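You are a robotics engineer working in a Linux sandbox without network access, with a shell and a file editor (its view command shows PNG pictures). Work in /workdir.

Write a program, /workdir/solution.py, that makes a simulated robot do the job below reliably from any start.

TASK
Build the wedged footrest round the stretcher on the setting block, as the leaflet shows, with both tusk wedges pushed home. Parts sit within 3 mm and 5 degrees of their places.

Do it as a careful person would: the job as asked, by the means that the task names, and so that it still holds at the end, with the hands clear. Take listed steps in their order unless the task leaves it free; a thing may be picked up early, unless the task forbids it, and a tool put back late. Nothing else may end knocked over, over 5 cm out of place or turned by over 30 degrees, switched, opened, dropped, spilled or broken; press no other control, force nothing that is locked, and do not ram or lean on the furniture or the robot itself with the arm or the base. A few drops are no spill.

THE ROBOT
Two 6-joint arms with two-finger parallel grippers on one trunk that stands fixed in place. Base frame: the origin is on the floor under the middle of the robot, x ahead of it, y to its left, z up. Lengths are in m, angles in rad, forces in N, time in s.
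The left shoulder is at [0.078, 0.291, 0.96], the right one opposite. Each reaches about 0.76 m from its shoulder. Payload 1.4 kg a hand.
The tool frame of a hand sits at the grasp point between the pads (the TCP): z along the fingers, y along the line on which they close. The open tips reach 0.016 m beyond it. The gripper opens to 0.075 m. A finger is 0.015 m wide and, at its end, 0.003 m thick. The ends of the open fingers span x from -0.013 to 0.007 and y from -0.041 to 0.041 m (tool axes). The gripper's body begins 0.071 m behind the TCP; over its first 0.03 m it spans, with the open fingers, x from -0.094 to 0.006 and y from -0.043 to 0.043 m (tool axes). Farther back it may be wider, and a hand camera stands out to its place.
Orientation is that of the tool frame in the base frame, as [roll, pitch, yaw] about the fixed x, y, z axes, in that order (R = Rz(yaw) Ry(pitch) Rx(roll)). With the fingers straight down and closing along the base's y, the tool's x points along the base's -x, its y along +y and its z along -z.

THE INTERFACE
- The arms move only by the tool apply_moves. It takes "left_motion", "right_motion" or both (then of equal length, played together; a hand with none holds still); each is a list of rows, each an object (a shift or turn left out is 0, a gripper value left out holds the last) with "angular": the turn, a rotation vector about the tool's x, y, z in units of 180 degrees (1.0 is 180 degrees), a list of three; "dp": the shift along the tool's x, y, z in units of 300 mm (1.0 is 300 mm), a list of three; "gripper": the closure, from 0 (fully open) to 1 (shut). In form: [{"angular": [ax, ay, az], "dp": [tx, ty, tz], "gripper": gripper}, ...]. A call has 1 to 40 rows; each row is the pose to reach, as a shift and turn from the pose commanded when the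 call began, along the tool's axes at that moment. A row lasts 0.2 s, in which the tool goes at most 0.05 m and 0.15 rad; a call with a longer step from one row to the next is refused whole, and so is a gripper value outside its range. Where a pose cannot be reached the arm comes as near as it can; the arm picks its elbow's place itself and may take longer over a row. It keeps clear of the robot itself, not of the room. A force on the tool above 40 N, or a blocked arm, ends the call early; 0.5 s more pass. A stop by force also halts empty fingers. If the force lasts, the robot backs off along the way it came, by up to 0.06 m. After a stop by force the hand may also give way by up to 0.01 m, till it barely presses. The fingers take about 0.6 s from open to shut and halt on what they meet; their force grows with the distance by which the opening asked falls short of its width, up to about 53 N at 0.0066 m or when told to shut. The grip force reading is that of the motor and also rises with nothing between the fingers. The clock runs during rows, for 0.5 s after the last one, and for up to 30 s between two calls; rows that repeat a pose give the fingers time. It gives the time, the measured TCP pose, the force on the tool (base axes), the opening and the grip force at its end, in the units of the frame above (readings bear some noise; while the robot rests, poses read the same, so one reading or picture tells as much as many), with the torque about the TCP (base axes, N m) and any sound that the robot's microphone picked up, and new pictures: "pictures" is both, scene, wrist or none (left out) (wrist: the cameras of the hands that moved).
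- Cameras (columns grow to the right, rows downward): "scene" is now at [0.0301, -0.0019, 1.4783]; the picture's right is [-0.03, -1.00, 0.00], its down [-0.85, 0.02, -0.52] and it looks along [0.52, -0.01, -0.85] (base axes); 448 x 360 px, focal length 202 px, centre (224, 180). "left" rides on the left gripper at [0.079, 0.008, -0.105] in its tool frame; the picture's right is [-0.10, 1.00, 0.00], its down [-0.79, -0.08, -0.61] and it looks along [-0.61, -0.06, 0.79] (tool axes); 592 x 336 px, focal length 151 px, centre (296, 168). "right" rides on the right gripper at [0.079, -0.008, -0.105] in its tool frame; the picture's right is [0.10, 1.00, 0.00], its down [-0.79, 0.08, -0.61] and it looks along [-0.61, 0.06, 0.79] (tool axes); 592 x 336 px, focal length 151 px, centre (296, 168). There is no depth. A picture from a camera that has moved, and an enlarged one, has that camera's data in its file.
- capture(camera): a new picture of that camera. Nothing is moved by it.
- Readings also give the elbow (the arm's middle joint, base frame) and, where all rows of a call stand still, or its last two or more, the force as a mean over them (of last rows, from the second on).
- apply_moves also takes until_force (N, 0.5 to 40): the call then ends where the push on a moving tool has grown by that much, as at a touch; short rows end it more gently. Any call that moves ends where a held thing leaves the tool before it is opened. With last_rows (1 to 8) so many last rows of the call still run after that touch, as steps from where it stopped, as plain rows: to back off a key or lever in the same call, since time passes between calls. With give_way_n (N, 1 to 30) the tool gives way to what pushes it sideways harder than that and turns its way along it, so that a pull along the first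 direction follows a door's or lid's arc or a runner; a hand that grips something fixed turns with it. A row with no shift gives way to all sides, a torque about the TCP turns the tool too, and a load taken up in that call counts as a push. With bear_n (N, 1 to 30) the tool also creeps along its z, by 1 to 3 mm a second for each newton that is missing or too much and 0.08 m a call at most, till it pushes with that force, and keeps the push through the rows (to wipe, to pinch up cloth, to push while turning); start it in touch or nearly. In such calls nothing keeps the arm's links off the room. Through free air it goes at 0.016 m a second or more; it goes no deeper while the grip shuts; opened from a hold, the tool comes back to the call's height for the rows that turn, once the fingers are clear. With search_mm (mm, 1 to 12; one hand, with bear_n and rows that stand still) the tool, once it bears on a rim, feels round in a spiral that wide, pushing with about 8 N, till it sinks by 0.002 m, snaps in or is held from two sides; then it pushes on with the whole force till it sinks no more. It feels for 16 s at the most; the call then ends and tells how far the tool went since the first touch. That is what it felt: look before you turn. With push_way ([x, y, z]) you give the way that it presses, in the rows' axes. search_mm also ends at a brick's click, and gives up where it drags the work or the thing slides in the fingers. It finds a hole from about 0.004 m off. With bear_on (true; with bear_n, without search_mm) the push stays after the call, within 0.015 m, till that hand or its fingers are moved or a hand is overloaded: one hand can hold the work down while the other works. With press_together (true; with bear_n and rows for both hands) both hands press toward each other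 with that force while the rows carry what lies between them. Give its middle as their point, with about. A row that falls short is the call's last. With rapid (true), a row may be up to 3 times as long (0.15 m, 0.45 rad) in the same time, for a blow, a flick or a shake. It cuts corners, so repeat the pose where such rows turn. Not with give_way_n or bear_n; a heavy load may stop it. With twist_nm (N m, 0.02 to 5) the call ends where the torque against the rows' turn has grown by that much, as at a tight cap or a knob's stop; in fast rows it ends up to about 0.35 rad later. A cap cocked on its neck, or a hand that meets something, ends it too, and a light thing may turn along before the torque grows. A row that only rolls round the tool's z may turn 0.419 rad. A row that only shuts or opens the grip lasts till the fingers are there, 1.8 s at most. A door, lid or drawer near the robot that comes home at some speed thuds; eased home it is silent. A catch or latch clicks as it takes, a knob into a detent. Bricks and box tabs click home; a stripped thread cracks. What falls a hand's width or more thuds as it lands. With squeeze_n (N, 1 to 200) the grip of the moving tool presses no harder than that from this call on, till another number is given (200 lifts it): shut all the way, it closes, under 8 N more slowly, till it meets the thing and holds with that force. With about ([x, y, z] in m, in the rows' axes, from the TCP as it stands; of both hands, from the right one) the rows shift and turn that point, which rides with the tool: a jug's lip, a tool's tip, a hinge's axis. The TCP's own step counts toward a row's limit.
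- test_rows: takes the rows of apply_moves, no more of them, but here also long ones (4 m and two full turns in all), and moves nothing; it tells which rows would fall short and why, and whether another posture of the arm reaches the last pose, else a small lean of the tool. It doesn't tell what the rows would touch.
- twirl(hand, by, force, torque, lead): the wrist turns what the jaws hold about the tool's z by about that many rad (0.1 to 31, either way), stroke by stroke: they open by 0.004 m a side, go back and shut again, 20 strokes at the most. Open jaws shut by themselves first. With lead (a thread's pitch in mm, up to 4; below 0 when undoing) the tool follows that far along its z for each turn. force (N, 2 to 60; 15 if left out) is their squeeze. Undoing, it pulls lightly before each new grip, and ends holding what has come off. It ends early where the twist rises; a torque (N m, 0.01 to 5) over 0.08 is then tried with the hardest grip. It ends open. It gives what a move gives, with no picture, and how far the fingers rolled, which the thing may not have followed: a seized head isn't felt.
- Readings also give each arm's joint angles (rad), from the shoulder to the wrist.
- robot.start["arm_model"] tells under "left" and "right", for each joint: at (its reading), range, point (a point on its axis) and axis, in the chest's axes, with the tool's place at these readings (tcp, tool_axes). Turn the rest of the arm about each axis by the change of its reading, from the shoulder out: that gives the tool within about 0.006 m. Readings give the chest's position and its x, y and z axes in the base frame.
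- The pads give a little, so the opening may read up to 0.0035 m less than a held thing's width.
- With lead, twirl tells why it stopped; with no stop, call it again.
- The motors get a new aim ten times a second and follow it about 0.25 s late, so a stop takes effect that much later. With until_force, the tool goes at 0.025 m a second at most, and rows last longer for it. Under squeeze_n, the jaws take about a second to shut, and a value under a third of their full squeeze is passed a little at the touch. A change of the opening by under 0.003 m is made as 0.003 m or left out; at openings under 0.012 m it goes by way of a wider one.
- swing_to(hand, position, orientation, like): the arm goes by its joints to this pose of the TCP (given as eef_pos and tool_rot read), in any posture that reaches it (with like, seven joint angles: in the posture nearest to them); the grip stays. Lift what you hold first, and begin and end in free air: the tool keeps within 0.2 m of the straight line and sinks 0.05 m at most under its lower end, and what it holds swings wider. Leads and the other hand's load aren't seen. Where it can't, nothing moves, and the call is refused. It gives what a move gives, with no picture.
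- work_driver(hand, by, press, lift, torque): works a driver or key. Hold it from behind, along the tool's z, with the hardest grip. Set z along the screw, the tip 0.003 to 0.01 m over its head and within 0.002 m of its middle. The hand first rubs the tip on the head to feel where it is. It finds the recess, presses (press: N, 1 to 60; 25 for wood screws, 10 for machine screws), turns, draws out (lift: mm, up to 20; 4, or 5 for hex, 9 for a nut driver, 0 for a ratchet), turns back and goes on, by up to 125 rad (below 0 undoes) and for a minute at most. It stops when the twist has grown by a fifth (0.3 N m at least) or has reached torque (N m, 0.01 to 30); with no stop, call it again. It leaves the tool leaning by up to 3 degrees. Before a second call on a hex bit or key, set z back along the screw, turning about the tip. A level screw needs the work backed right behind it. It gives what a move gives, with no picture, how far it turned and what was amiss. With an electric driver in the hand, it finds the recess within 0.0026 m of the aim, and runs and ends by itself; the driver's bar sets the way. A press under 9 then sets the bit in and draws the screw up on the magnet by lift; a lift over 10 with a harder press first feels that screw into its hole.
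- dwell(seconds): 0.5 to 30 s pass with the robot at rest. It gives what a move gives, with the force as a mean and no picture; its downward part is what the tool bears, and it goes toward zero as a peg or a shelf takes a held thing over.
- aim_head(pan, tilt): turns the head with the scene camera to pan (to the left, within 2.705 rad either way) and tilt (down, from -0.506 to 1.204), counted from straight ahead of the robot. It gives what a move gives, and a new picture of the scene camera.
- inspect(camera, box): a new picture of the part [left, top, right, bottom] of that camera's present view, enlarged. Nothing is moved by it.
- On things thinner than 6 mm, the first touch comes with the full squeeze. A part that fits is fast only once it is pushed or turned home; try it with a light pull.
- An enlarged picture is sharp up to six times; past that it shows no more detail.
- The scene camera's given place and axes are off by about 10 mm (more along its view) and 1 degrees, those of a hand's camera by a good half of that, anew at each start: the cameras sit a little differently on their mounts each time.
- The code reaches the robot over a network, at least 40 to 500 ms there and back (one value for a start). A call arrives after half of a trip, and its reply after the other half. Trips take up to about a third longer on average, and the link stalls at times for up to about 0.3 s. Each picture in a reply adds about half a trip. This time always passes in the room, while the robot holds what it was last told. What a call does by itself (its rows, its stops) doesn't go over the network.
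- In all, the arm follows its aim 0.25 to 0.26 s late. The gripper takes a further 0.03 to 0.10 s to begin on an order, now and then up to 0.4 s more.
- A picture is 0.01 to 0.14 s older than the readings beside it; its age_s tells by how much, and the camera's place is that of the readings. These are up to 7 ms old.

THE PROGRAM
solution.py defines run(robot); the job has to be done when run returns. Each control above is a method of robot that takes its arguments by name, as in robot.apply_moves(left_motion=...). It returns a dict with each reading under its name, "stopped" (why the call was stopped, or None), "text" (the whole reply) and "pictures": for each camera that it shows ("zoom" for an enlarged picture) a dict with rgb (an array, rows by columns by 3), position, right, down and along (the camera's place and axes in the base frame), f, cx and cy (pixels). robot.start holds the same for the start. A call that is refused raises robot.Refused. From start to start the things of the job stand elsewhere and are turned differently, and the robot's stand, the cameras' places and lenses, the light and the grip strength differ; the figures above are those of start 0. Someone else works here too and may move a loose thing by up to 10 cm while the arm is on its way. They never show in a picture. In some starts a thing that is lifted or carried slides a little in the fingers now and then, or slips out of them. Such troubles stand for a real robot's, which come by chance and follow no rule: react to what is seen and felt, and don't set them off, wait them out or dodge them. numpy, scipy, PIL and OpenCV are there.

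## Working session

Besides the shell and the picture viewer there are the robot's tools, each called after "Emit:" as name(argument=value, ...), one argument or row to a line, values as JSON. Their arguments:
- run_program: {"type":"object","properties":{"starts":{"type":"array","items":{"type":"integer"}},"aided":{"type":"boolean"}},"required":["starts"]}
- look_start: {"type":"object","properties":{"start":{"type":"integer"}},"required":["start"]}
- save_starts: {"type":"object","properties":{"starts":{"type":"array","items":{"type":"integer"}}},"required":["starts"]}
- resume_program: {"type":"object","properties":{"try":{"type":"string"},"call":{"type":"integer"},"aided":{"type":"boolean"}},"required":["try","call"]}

Start 0 reads:
clock: 0.0
left_eef_pos: [0.298, 0.154, 1.0091]
left_tool_rot: [3.14, 0.005, 3.142]
left_wrist_force: [1.3, 0.0, -0.7]
left_wrist_torque: [0.04, 0.01, 0.02]
left_grip_width: 0.0751
left_grasp_force: 0.0
left_joint angles: [0.48, 0.176, 0.0, 1.518, 1.443, 1.576, 0.48]
left_elbow: [0.119, 0.2689, 1.22]
right_eef_pos: [0.2595, -0.4639, 1.0069]
right_tool_rot: [-3.124, 0.001, -3.142]
right_wrist_force: [0.4, 0.2, -0.1]
right_wrist_torque: [-0.01, 0.02, -0.01]
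right_grip_width: 0.0751
right_grasp_force: 0.1
right_joint angles: [-0.585, 0.075, 0.0, 1.641, 1.415, 1.585, -0.585]
right_elbow: [0.093, -0.3218, 1.2231]
chest position: [-0.0, 0.0, 0.9602]
chest axes: [[1.0, 0.0004, 0.0], [-0.0004, 1.0, 0.0], [0.0, 0.0, 1.0]]
head pan, tilt: [-0.026, 1.023]
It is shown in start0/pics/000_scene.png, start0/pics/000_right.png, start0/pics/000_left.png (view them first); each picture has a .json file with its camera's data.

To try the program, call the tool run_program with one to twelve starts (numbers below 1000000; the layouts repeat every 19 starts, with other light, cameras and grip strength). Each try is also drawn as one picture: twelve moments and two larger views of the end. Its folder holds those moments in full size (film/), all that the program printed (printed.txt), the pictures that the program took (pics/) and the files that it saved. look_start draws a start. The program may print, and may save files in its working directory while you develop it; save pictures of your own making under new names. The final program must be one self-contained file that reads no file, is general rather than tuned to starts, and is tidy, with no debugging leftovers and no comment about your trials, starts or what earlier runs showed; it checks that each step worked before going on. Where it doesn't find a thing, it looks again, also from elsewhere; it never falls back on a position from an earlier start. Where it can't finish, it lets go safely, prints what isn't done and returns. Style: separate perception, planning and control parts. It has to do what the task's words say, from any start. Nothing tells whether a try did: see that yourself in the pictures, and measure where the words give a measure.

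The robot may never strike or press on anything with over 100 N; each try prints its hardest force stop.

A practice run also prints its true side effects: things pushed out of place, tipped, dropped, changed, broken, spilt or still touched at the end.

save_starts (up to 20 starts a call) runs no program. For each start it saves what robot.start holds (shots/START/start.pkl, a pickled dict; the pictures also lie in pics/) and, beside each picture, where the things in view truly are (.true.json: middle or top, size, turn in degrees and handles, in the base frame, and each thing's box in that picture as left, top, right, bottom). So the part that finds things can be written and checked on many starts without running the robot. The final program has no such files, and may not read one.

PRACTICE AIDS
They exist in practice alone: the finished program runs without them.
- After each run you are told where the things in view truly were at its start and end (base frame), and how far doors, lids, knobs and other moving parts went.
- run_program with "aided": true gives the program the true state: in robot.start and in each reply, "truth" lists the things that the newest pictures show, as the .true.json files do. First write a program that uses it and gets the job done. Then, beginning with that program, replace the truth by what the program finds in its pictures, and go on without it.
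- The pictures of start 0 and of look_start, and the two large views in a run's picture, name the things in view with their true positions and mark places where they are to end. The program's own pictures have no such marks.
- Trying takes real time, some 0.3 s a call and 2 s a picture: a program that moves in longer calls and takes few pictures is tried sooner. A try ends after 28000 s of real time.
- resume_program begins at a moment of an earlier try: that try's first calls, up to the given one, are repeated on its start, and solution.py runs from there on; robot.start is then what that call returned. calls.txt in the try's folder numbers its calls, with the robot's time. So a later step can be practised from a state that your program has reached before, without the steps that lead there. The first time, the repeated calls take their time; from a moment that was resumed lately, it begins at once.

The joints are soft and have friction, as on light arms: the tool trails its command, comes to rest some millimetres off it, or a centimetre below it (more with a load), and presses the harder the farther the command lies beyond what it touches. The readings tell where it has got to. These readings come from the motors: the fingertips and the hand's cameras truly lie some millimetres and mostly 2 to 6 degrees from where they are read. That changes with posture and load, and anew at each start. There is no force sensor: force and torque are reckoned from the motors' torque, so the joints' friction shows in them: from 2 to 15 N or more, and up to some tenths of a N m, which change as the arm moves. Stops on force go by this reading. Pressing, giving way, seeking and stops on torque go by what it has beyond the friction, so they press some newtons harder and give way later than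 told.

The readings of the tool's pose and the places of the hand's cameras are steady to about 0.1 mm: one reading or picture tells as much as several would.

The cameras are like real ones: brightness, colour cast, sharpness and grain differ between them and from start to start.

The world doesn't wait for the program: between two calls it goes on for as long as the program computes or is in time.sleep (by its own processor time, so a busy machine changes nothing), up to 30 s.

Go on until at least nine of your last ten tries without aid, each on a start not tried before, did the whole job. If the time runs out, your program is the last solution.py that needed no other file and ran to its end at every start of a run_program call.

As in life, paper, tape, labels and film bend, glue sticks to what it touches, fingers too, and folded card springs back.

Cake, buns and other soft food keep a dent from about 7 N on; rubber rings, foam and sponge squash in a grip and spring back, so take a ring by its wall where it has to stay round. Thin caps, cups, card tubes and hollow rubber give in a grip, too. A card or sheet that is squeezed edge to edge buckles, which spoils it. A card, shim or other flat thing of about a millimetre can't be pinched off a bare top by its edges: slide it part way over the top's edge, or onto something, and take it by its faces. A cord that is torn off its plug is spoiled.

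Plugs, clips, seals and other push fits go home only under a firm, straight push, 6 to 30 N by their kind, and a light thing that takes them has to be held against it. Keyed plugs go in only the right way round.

```bash
cd /workdir; ls -laR . | head -50; cat start0/pics/*.json; nproc; free -g; python3 -c "import numpy, scipy, cv2, PIL; print(numpy.__version__, scipy.__version__, cv2.__version__, PIL.__version__)"
```

```text
.:
total 16
drwxr-xr-x  4 agent agent 4096 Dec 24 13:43 .
drwxr-xr-x 22 root  root  4096 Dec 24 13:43 ..
drwxr-xr-x  2 agent agent 4096 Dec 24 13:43 pics
drwxr-xr-x  3 agent agent 4096 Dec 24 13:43 start0

./pics:
total 8
drwxr-xr-x 2 agent agent 4096 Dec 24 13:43 .
drwxr-xr-x 4 agent agent 4096 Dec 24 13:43 ..

./start0:
total 12
drwxr-xr-x 3 agent agent 4096 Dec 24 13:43 .
drwxr-xr-x 4 agent agent 4096 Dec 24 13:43 ..
drwxr-xr-x 2 agent agent 4096 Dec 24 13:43 pics

./start0/pics:
total 928
drwxr-xr-x 2 agent agent   4096 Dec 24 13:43 .
drwxr-xr-x 3 agent agent   4096 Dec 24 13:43 ..
-rw-r--r-- 1 agent agent    197 Jan  1  1970 000_left.json
-rw-r--r-- 1 agent agent 320179 Jan  1  1970 000_left.png
-rw-r--r-- 1 agent agent    198 Jan  1  1970 000_right.json
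-rw-r--r-- 1 agent agent 341974 Jan  1  1970 000_right.png
-rw-r--r-- 1 agent agent    200 Jan  1  1970 000_scene.json
-rw-r--r-- 1 agent agent 260456 Jan  1  1970 000_scene.png
{"position": [0.2181, 0.1617, 1.1132], "right": [0.097, 0.9953, 0.0031], "down": [0.7833, -0.0783, 0.6168], "along": [0.6141, -0.0573, -0.7871], "f": 150.7, "cx": 296.0, "cy": 168.0, "age_s": 0.02}{"position": [0.1798, -0.4687, 1.1118], "right": [-0.0974, 0.9951, -0.018], "down": [0.7857, 0.088, 0.6123], "along": [0.6109, 0.0456, -0.7904], "f": 150.7, "cx": 296.0, "cy": 168.0, "age_s": 0.038}{"position": [0.0301, -0.0019, 1.4783], "right": [-0.0256, -0.9997, 0.0], "down": [-0.8531, 0.0218, -0.5213], "along": [0.5211, -0.0133, -0.8534], "f": 202.5, "cx": 224.0, "cy": 180.0, "age_s": 0.032}2
               total        used        free      shared  buff/cache   available
Mem:               3           0           3           0           0           3
Swap:              0           0           0
2.3.5 1.16.1 4.12.0 12.3.0
```

View /workdir/start0/pics/000_scene.png

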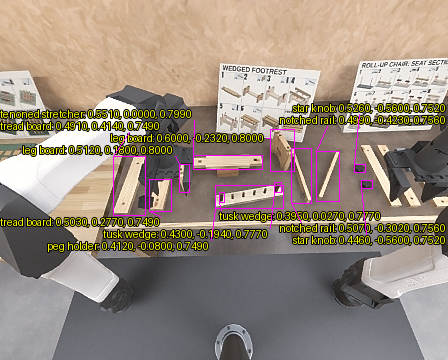

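View /workdir/start0/pics/000_right.png

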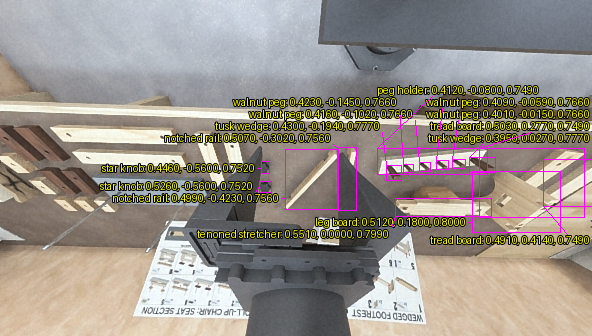

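View /workdir/start0/pics/000_left.png

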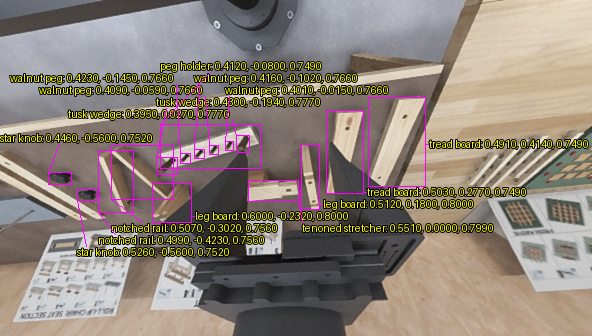

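Emit:
save_starts(
  starts=[0,1,2,3,4,5,6,7,8,9,10,11,12,13,14,15,16,17,18],
)

```text
shots/0: start.pkl, pics/000_scene.true.json, pics/000_right.true.json, pics/000_left.true.json
shots/1: start.pkl, pics/000_scene.true.json, pics/000_right.true.json, pics/000_left.true.json
shots/2: start.pkl, pics/000_scene.true.json, pics/000_right.true.json, pics/000_left.true.json
shots/3: start.pkl, pics/000_scene.true.json, pics/000_right.true.json, pics/000_left.true.json
shots/4: start.pkl, pics/000_scene.true.json, pics/000_right.true.json, pics/000_left.true.json
shots/5: start.pkl, pics/000_scene.true.json, pics/000_right.true.json, pics/000_left.true.json
shots/6: start.pkl, pics/000_scene.true.json, pics/000_right.true.json, pics/000_left.true.json
shots/7: start.pkl, pics/000_scene.true.json, pics/000_right.true.json, pics/000_left.true.json
shots/8: start.pkl, pics/000_scene.true.json, pics/000_right.true.json, pics/000_left.true.json
shots/9: start.pkl, pics/000_scene.true.json, pics/000_right.true.json, pics/000_left.true.json
shots/10: start.pkl, pics/000_scene.true.json, pics/000_right.true.json, pics/000_left.true.json
shots/11: start.pkl, pics/000_scene.true.json, pics/000_right.true.json, pics/000_left.true.json
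shots/12: start.pkl, pics/000_scene.true.json, pics/000_right.true.json, pics/000_left.true.json
shots/13: start.pkl, pics/000_scene.true.json, pics/000_right.true.json, pics/000_left.true.json
shots/14: start.pkl, pics/000_scene.true.json, pics/000_right.true.json, pics/000_left.true.json
shots/15: start.pkl, pics/000_scene.true.json, pics/000_right.true.json, pics/000_left.true.json
shots/16: start.pkl, pics/000_scene.true.json, pics/000_right.true.json, pics/000_left.true.json
shots/17: start.pkl, pics/000_scene.true.json, pics/000_right.true.json, pics/000_left.true.json
shots/18: start.pkl, pics/000_scene.true.json, pics/000_right.true.json, pics/000_left.true.json
```

```bash
cd /workdir; cat > solution.py <<'EOF'
from PIL import Image
def run(robot):
    print(robot.start.keys())
    print(robot.start['text'])
    print(robot.start['arm_model'])
    def z(name, cam, box):
        r = robot.inspect(camera=cam, box=box)
        p = r['pictures']['zoom']
        print(name, p['rgb'].shape, {k: v for k, v in p.items() if k != 'rgb'})
        Image.fromarray(p['rgb']).save(name + '.png')
    z('leaf', 'scene', [212, 58, 326, 142])
    z('leaf1', 'scene', [214, 60, 270, 105])
    z('leaf2', 'scene', [264, 60, 324, 105])
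    z('leaf3', 'scene', [214, 98, 270, 142])
    z('leaf4', 'scene', [264, 98, 324, 142])
    z('mid', 'scene', [170, 120, 300, 220])
    z('mid2', 'scene', [250, 120, 380, 220])
    z('mid3', 'scene', [90, 120, 220, 220])
EOF
```

```text
(no output)
```

Emit:
run_program(
  starts=[0],
  aided=true,
)

```text
start 0: the program ran to its end; ended at 3 s after 8 calls; force stops 0; side effects: none; picture: runs/002_start0/film.png
truly, at the start (base frame, m): leg board middle [0.512, 0.18, 0.8], turned -86.0 degrees; tusk wedge middle [0.395, 0.027, 0.777], turned -81.0 degrees; notched rail middle [0.507, -0.302, 0.756], turned 4.0 degrees; tread board middle [0.503, 0.277, 0.749], turned -5.0 degrees; leg board middle [0.6, -0.232, 0.8], turned -74.0 degrees; tusk wedge middle [0.43, -0.194, 0.777], turned -81.0 degrees; notched rail middle [0.499, -0.423, 0.756], turned 148.0 degrees; tread board middle [0.491, 0.414, 0.749], turned -4.0 degrees; walnut peg middle [0.401, -0.015, 0.766], turned -81.0 degrees; walnut peg middle [0.409, -0.059, 0.766], turned -81.0 degrees; walnut peg middle [0.416, -0.102, 0.766], turned -81.0 degrees; walnut peg middle [0.423, -0.145, 0.766], turned -81.0 degrees; star knob middle [0.446, -0.56, 0.752], turned 90.0 degrees; tenoned stretcher middle [0.551, 0.0, 0.799], turned -90.0 degrees; peg holder middle [0.412, -0.08, 0.749], turned -81.0 degrees; star knob middle [0.526, -0.56, 0.752], turned 90.0 degrees
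truly, at the end (base frame, m): leg board middle [0.512, 0.18, 0.8], turned -86.0 degrees; tusk wedge middle [0.395, 0.027, 0.777], turned -81.0 degrees; notched rail middle [0.507, -0.302, 0.756], turned 4.0 degrees; tread board middle [0.503, 0.277, 0.749], turned -5.0 degrees; leg board middle [0.6, -0.232, 0.8], turned -74.0 degrees; tusk wedge middle [0.43, -0.194, 0.777], turned -81.0 degrees; notched rail middle [0.499, -0.423, 0.756], turned 148.0 degrees; tread board middle [0.491, 0.414, 0.749], turned -4.0 degrees; walnut peg middle [0.401, -0.015, 0.766], turned -81.0 degrees; walnut peg middle [0.409, -0.059, 0.766], turned -81.0 degrees; walnut peg middle [0.416, -0.102, 0.766], turned -81.0 degrees; walnut peg middle [0.423, -0.145, 0.766], turned -81.0 degrees; star knob middle [0.446, -0.56, 0.752], turned 90.0 degrees; tenoned stretcher middle [0.551, 0.0, 0.799], turned -90.0 degrees; peg holder middle [0.412, -0.08, 0.749], turned -81.0 degrees; star knob middle [0.526, -0.56, 0.752], turned 90.0 degrees
633], [0.3026, -0.4605, 0.2874], [0.3362, -0.4828, 0.2138], [0.3033, -0.4616, 0.1781]], 'axis': [[0.0, 0.0, 1.0], [0.5519, 0.8339, 0.0], [0.0, 0.0, 0.0], [0.5519, 0.8339, 0.0], [0.5519, 0.8339, 0.0], [-0.8339, 0.5519, -0.0109], [0.0011, -0.0179, -0.9998]], 'slides': [False, False, False, False, False, False, False], 'tcp': [0.2594, -0.464, 0.0471], 'tool_axes': [[-1.0, 0.0003, -0.0011], [0.0004, 0.9998, -0.0179], [0.0011, -0.0179, -0.9998]]}}
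leaf (360, 448, 3) {'position': array([ 0.0301, -0.0019,  1.4783]), 'right': array([-0.026 , -0.9997,  0.    ]), 'down': array([-0.8531,  0.0222, -0.5213]), 'along': array([ 0.5211, -0.0136, -0.8534]), 'f': 795.7, 'cx': 47.2, 'cy': 494.4, 'age_s': 0.019}
leaf1 (360, 448, 3) {'position': array([ 0.0301, -0.0019,  1.4783]), 'right': array([-0.026 , -0.9997,  0.    ]), 'down': array([-0.8531,  0.0222, -0.5213]), 'along': array([ 0.5211, -0.0136, -0.8534]), 'f': 1619.9, 'cx': 80.0, 'cy': 960.0, 'age_s': 0.029}
leaf2 (360, 448, 3) {'position': array([ 0.0301, -0.0019,  1.4783]), 'right': array([-0.026 , -0.9997,  0.    ]), 'down': array([-0.8531,  0.0222, -0.5213]), 'along': array([ 0.5211, -0.0135, -0.8534]), 'f': 1511.9, 'cx': -298.7, 'cy': 908.0, 'age_s': 0.019}
leaf3 (360, 448, 3) {'position': array([ 0.0301, -0.0019,  1.4783]), 'right': array([-0.026 , -0.9997,  0.    ]), 'down': array([-0.8531,  0.0222, -0.5213]), 'along': array([ 0.5211, -0.0135, -0.8534]), 'f': 1619.9, 'cx': 80.0, 'cy': 660.0, 'age_s': 0.036}
leaf4 (360, 448, 3) {'position': array([ 0.0301, -0.0019,  1.4783]), 'right': array([-0.026 , -0.9997,  0.    ]), 'down': array([-0.8531,  0.0222, -0.5213]), 'along': array([ 0.5211, -0.0135, -0.8534]), 'f': 1511.9, 'cx': -298.7, 'cy': 628.0, 'age_s': 0.043}
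mid (360, 448, 3) {'position': array([ 0.0301, -0.0019,  1.4783]), 'right': array([-0.026 , -0.9997,  0.    ]), 'down': array([-0.8531,  0.0222, -0.5213]), 'along': array([ 0.5211, -0.0135, -0.8534]), 'f': 697.8, 'cx': 186.1, 'cy': 214.5, 'age_s': 0.03}
mid2 (360, 448, 3) {'position': array([ 0.0301, -0.0019,  1.4783]), 'right': array([-0.026 , -0.9997,  0.    ]), 'down': array([-0.8531,  0.0222, -0.5213]), 'along': array([ 0.5211, -0.0135, -0.8534]), 'f': 697.8, 'cx': -89.6, 'cy': 214.5, 'age_s': 0.027}
mid3 (360, 448, 3) {'position': array([ 0.0301, -0.0019,  1.4783]), 'right': array([-0.026 , -0.9997,  0.    ]), 'down': array([-0.8531,  0.0222, -0.5213]), 'along': array([ 0.5211, -0.0135, -0.8534]), 'f': 697.8, 'cx': 461.8, 'cy': 214.5, 'age_s': 0.044}
```

```bash
cd /workdir; ls -R runs/002_start0; cat runs/002_start0/printed.txt | head -60; cat runs/002_start0/calls.txt; cat shots/0/pics/000_scene.true.json
```

```text
runs/002_start0:
calls.txt
film
film.png
leaf.png
leaf1.png
leaf2.png
leaf3.png
leaf4.png
mid.png
mid2.png
mid3.png
pics
printed.txt
solution.py

runs/002_start0/film:
00_0s.png
01_0s.png
02_0s.png
03_0s.png
04_0s.png
05_0s.png
06_3s.png
07_3s.png
08_3s.png
09_3s.png
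10_3s.png
11_3s.png

runs/002_start0/pics:
000_left.json
000_left.png
000_right.json
000_right.png
000_scene.json
000_scene.png
001_zoom.json
001_zoom.png
002_zoom.json
002_zoom.png
003_zoom.json
003_zoom.png
004_zoom.json
004_zoom.png
005_zoom.json
005_zoom.png
006_zoom.json
006_zoom.png
007_zoom.json
007_zoom.png
008_zoom.json
008_zoom.png
dict_keys(['stopped', 'text', 'clock', 'left_eef_pos', 'left_tool_rot', 'left_wrist_force', 'left_wrist_torque', 'left_grip_width', 'left_grasp_force', 'left_joint angles', 'left_elbow', 'right_eef_pos', 'right_tool_rot', 'right_wrist_force', 'right_wrist_torque', 'right_grip_width', 'right_grasp_force', 'right_joint angles', 'right_elbow', 'chest position', 'chest axes', 'head pan, tilt', 'truth', 'pictures', 'arm_model'])
clock: 0.0
left_eef_pos: [0.298, 0.154, 1.0091]
left_tool_rot: [3.14, 0.005, 3.142]
left_wrist_force: [1.3, 0.0, -0.7]
left_wrist_torque: [0.04, 0.01, 0.02]
left_grip_width: 0.0751
left_grasp_force: 0.0
left_joint angles: [0.48, 0.176, 0.0, 1.518, 1.443, 1.576, 0.48]
left_elbow: [0.119, 0.2689, 1.22]
right_eef_pos: [0.2595, -0.4639, 1.0069]
right_tool_rot: [-3.124, 0.001, -3.142]
right_wrist_force: [0.4, 0.2, -0.1]
right_wrist_torque: [-0.01, 0.02, -0.01]
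right_grip_width: 0.0751
right_grasp_force: 0.1
right_joint angles: [-0.585, 0.075, 0.0, 1.641, 1.415, 1.585, -0.585]
right_elbow: [0.093, -0.3218, 1.2231]
chest position: [-0.0, 0.0, 0.9602]
chest axes: [[1.0, 0.0004, 0.0], [-0.0004, 1.0, 0.0], [0.0, 0.0, 1.0]]
head pan, tilt: [-0.026, 1.023]
{'left': {'at': [0.48031, 0.17575, 0.0, 1.51791, 1.44426, 1.57551, 0.48084], 'range': [[-2.58309, 3.01942], [-1.53589, 2.05949], [0.0, 0.0], [0.03491, 3.05433], [-1.53589, 1.53589], [0.03491, 3.10669], [-2.05949, 2.05949]], 'point': [[0.06, 0.3, -0.0409], [0.0777, 0.2907, 0.0], [0.0777, 0.2907, 0.0], [0.1187, 0.2694, 0.2599], [0.3408, 0.1536, 0.2895], [0.3761, 0.1353, 0.2156], [0.3413, 0.1536, 0.1802]], 'axis': [[0.0, 0.0, -1.0], [0.4621, 0.8868, 0.0], [0.0, 0.0, 0.0], [0.4621, 0.8868, 0.0], [0.4621, 0.8868, 0.0], [0.8868, -0.4621, 0.0038], [-0.0056, -0.0025, 1.0]], 'slides': [False, False, False, False, False, False, False], 'tcp': [0.298, 0.1539, 0.0489], 'tool_axes': [[-1.0, -0.0004, -0.0056], [-0.0004, 1.0, 0.0025], [0.0056, 0.0025, -1.0]]}, 'right': {'at': [-0.58469, 0.07522, 0.0, 1.64009, 1.41546, 1.58511, -0.58434], 'range': [[-2.58309, 3.01942], [-1.53589, 2.05949], [0.0, 0.0], [0.03491, 3.05433], [-1.53589, 1.53589], [0.03491, 3.10669], [-2.05949, 2.05949]], 'point': [[0.06, -0.3, -0.0409], [0.0767, -0.311, 0.0], [0.0767, -0.311, 0.0], [0.0932, -0.322, 0.2633], [0.3026, -0.4605, 0.2874], [0.3362, -0.4828, 0.2138], [0.3033, -0.4616, 0.1781]], 'axis': [[0.0, 0.0, 1.0], [0.5519, 0.8339, 0.0], [0.0, 0.0, 0.0], [0.5519, 0.8339, 0.0], [0.5519, 0.8339, 0.0], [-0.8339, 0.5519, -0.0109], [0.0011, -0.0179, -0.9998]], 'slides': [False, False, False, False, False, False, False], 'tcp': [0.2594, -0.464, 0.0471], 'tool_axes': [[-1.0, 0.0003, -0.0011], [0.0004, 0.9998, -0.0179], [0.0011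, -0.0179, -0.9998]]}}
leaf (360, 448, 3) {'position': array([ 0.0301, -0.0019,  1.4783]), 'right': array([-0.026 , -0.9997,  0.    ]), 'down': array([-0.8531,  0.0222, -0.5213]), 'along': array([ 0.5211, -0.0136, -0.8534]), 'f': 795.7, 'cx': 47.2, 'cy': 494.4, 'age_s': 0.019}
leaf1 (360, 448, 3) {'position': array([ 0.0301, -0.0019,  1.4783]), 'right': array([-0.026 , -0.9997,  0.    ]), 'down': array([-0.8531,  0.0222, -0.5213]), 'along': array([ 0.5211, -0.0136, -0.8534]), 'f': 1619.9, 'cx': 80.0, 'cy': 960.0, 'age_s': 0.029}
leaf2 (360, 448, 3) {'position': array([ 0.0301, -0.0019,  1.4783]), 'right': array([-0.026 , -0.9997,  0.    ]), 'down': array([-0.8531,  0.0222, -0.5213]), 'along': array([ 0.5211, -0.0135, -0.8534]), 'f': 1511.9, 'cx': -298.7, 'cy': 908.0, 'age_s': 0.019}
leaf3 (360, 448, 3) {'position': array([ 0.0301, -0.0019,  1.4783]), 'right': array([-0.026 , -0.9997,  0.    ]), 'down': array([-0.8531,  0.0222, -0.5213]), 'along': array([ 0.5211, -0.0135, -0.8534]), 'f': 1619.9, 'cx': 80.0, 'cy': 660.0, 'age_s': 0.036}
leaf4 (360, 448, 3) {'position': array([ 0.0301, -0.0019,  1.4783]), 'right': array([-0.026 , -0.9997,  0.    ]), 'down': array([-0.8531,  0.0222, -0.5213]), 'along': array([ 0.5211, -0.0135, -0.8534]), 'f': 1511.9, 'cx': -298.7, 'cy': 628.0, 'age_s': 0.043}
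mid (360, 448, 3) {'position': array([ 0.0301, -0.0019,  1.4783]), 'right': array([-0.026 , -0.9997,  0.    ]), 'down': array([-0.8531,  0.0222, -0.5213]), 'along': array([ 0.5211, -0.0135, -0.8534]), 'f': 697.8, 'cx': 186.1, 'cy': 214.5, 'age_s': 0.03}
mid2 (360, 448, 3) {'position': array([ 0.0301, -0.0019,  1.4783]), 'right': array([-0.026 , -0.9997,  0.    ]), 'down': array([-0.8531,  0.0222, -0.5213]), 'along': array([ 0.5211, -0.0135, -0.8534]), 'f': 697.8, 'cx': -89.6, 'cy': 214.5, 'age_s': 0.027}
mid3 (360, 448, 3) {'position': array([ 0.0301, -0.0019,  1.4783]), 'right': array([-0.026 , -0.9997,  0.    ]), 'down': array([-0.8531,  0.0222, -0.5213]), 'along': array([ 0.5211, -0.0135, -0.8534]), 'f': 697.8, 'cx': 461.8, 'cy': 214.5, 'age_s': 0.044}
1 0.1 s inspect
2 0.4 s inspect
3 0.8 s inspect
4 1.2 s inspect
5 1.5 s inspect
6 1.8 s inspect
7 2.2 s inspect
8 2.5 s inspect
{"time_s": 0.0, "things": [{"name": "leg board", "centre": [0.512, 0.18, 0.8], "size": [0.02, 0.136, 0.12], "yaw": -86.0, "tilt": 0, "foot_top_z": [0.74, 0.86], "box": [179, 164, 189, 192]}, {"name": "tusk wedge", "centre": [0.395, 0.027, 0.777], "size": [0.016, 0.012, 0.064], "yaw": -81.0, "tilt": 0, "foot_top_z": [0.745, 0.809], "box": [219, 192, 224, 202]}, {"name": "notched rail", "centre": [0.507, -0.302, 0.756], "size": [0.26, 0.012, 0.032], "yaw": 4.0, "tilt": 0, "foot_top_z": [0.74, 0.772], "box": [291, 148, 311, 203]}, {"name": "tread board", "centre": [0.503, 0.277, 0.749], "size": [0.28, 0.058, 0.018], "yaw": -5.0, "tilt": 0, "foot_top_z": [0.74, 0.758], "box": [149, 179, 171, 211]}, {"name": "leg board", "centre": [0.6, -0.232, 0.8], "size": [0.02, 0.136, 0.12], "yaw": -74.0, "tilt": 0, "foot_top_z": [0.74, 0.86], "box": [270, 129, 294, 171]}, {"name": "tusk wedge", "centre": [0.43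, -0.194, 0.777], "size": [0.016, 0.012, 0.064], "yaw": -81.0, "tilt": 0, "foot_top_z": [0.745, 0.809], "box": [274, 182, 281, 192]}, {"name": "notched rail", "centre": [0.499, -0.423, 0.756], "size": [0.26, 0.012, 0.032], "yaw": 148.0, "tilt": 0, "foot_top_z": [0.74, 0.772], "box": [316, 151, 339, 201]}, {"name": "tread board", "centre": [0.491, 0.414, 0.749], "size": [0.28, 0.058, 0.018], "yaw": -4.0, "tilt": 0, "foot_top_z": [0.74, 0.758], "box": [113, 156, 145, 215]}, {"name": "walnut peg", "centre": [0.401, -0.015, 0.766], "size": [0.01, 0.01, 0.04], "yaw": -81.0, "tilt": 0, "foot_top_z": [0.746, 0.786]}, {"name": "walnut peg", "centre": [0.409, -0.059, 0.766], "size": [0.01, 0.01, 0.04], "yaw": -81.0, "tilt": 0, "foot_top_z": [0.746, 0.786]}, {"name": "walnut peg", "centre": [0.416, -0.102, 0.766], "size": [0.01, 0.01, 0.04], "yaw": -81.0, "tilt": 0, "foot_top_z": [0.746, 0.786]}, {"name": "walnut peg", "centre": [0.423, -0.145, 0.766], "size": [0.01, 0.01, 0.04], "yaw": -81.0, "tilt": 0, "foot_top_z": [0.746, 0.786]}, {"name": "star knob", "centre": [0.446, -0.56, 0.752], "size": [0.04, 0.035, 0.025], "yaw": 90.0, "tilt": 0, "foot_top_z": [0.74, 0.765], "box": [361, 180, 372, 188]}, {"name": "tenoned stretcher", "centre": [0.551, 0.0, 0.799], "size": [0.284, 0.056, 0.018], "yaw": -90.0, "tilt": 0, "foot_top_z": [0.79, 0.808], "box": [193, 155, 262, 169]}, {"name": "peg holder", "centre": [0.412, -0.08, 0.749], "size": [0.27, 0.048, 0.018], "yaw": -81.0, "tilt": 0, "foot_top_z": [0.74, 0.758], "box": [215, 185, 283, 208]}, {"name": "star knob", "centre": [0.526, -0.56, 0.752], "size": [0.04, 0.035, 0.025], "yaw": 90.0, "tilt": 0, "foot_top_z": [0.74, 0.765], "box": [354, 164, 365, 172]}]}
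```

View /workdir/runs/002_start0/film.png

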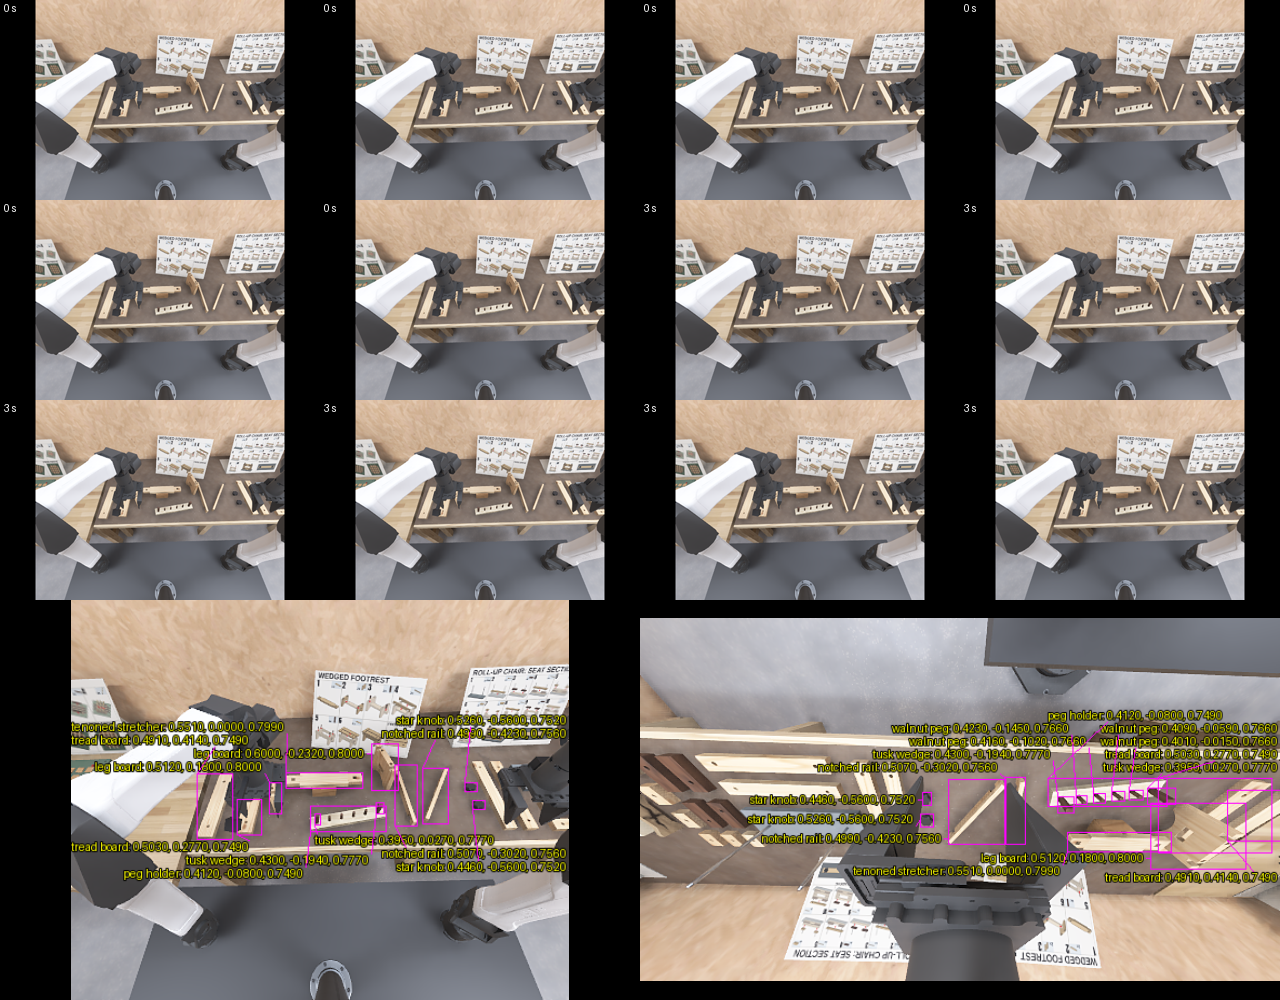

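```bash
cd /workdir; mkdir -p v; cat > mont.py <<'EOF'
import sys
from PIL import Image
def mont(out, files, cols=2, scale=1.0):
    ims=[Image.open(f).convert('RGB') for f in files]
    ims=[i.resize((int(i.width*scale),int(i.height*scale)),Image.LANCZOS) for i in ims]
    w=max(i.width for i in ims);h=max(i.height for i in ims)
    rows=(len(ims)+cols-1)//cols
    M=Image.new('RGB',(w*cols,h*rows))
    for k,i in enumerate(ims): M.paste(i,((k%cols)*w,(k//cols)*h))
    M.save(out)
if __name__=='__main__':
    mont(sys.argv[1],sys.argv[4:],int(sys.argv[2]),float(sys.argv[3]))
EOF
R=runs/002_start0; python3 mont.py v/a.png 2 1.6 $R/leaf1.png $R/leaf2.png $R/leaf3.png $R/leaf4.png; python3 mont.py v/b.png 2 1.6 $R/leaf.png $R/mid.png $R/mid2.png $R/mid3.png
```

```text
(no output)
```

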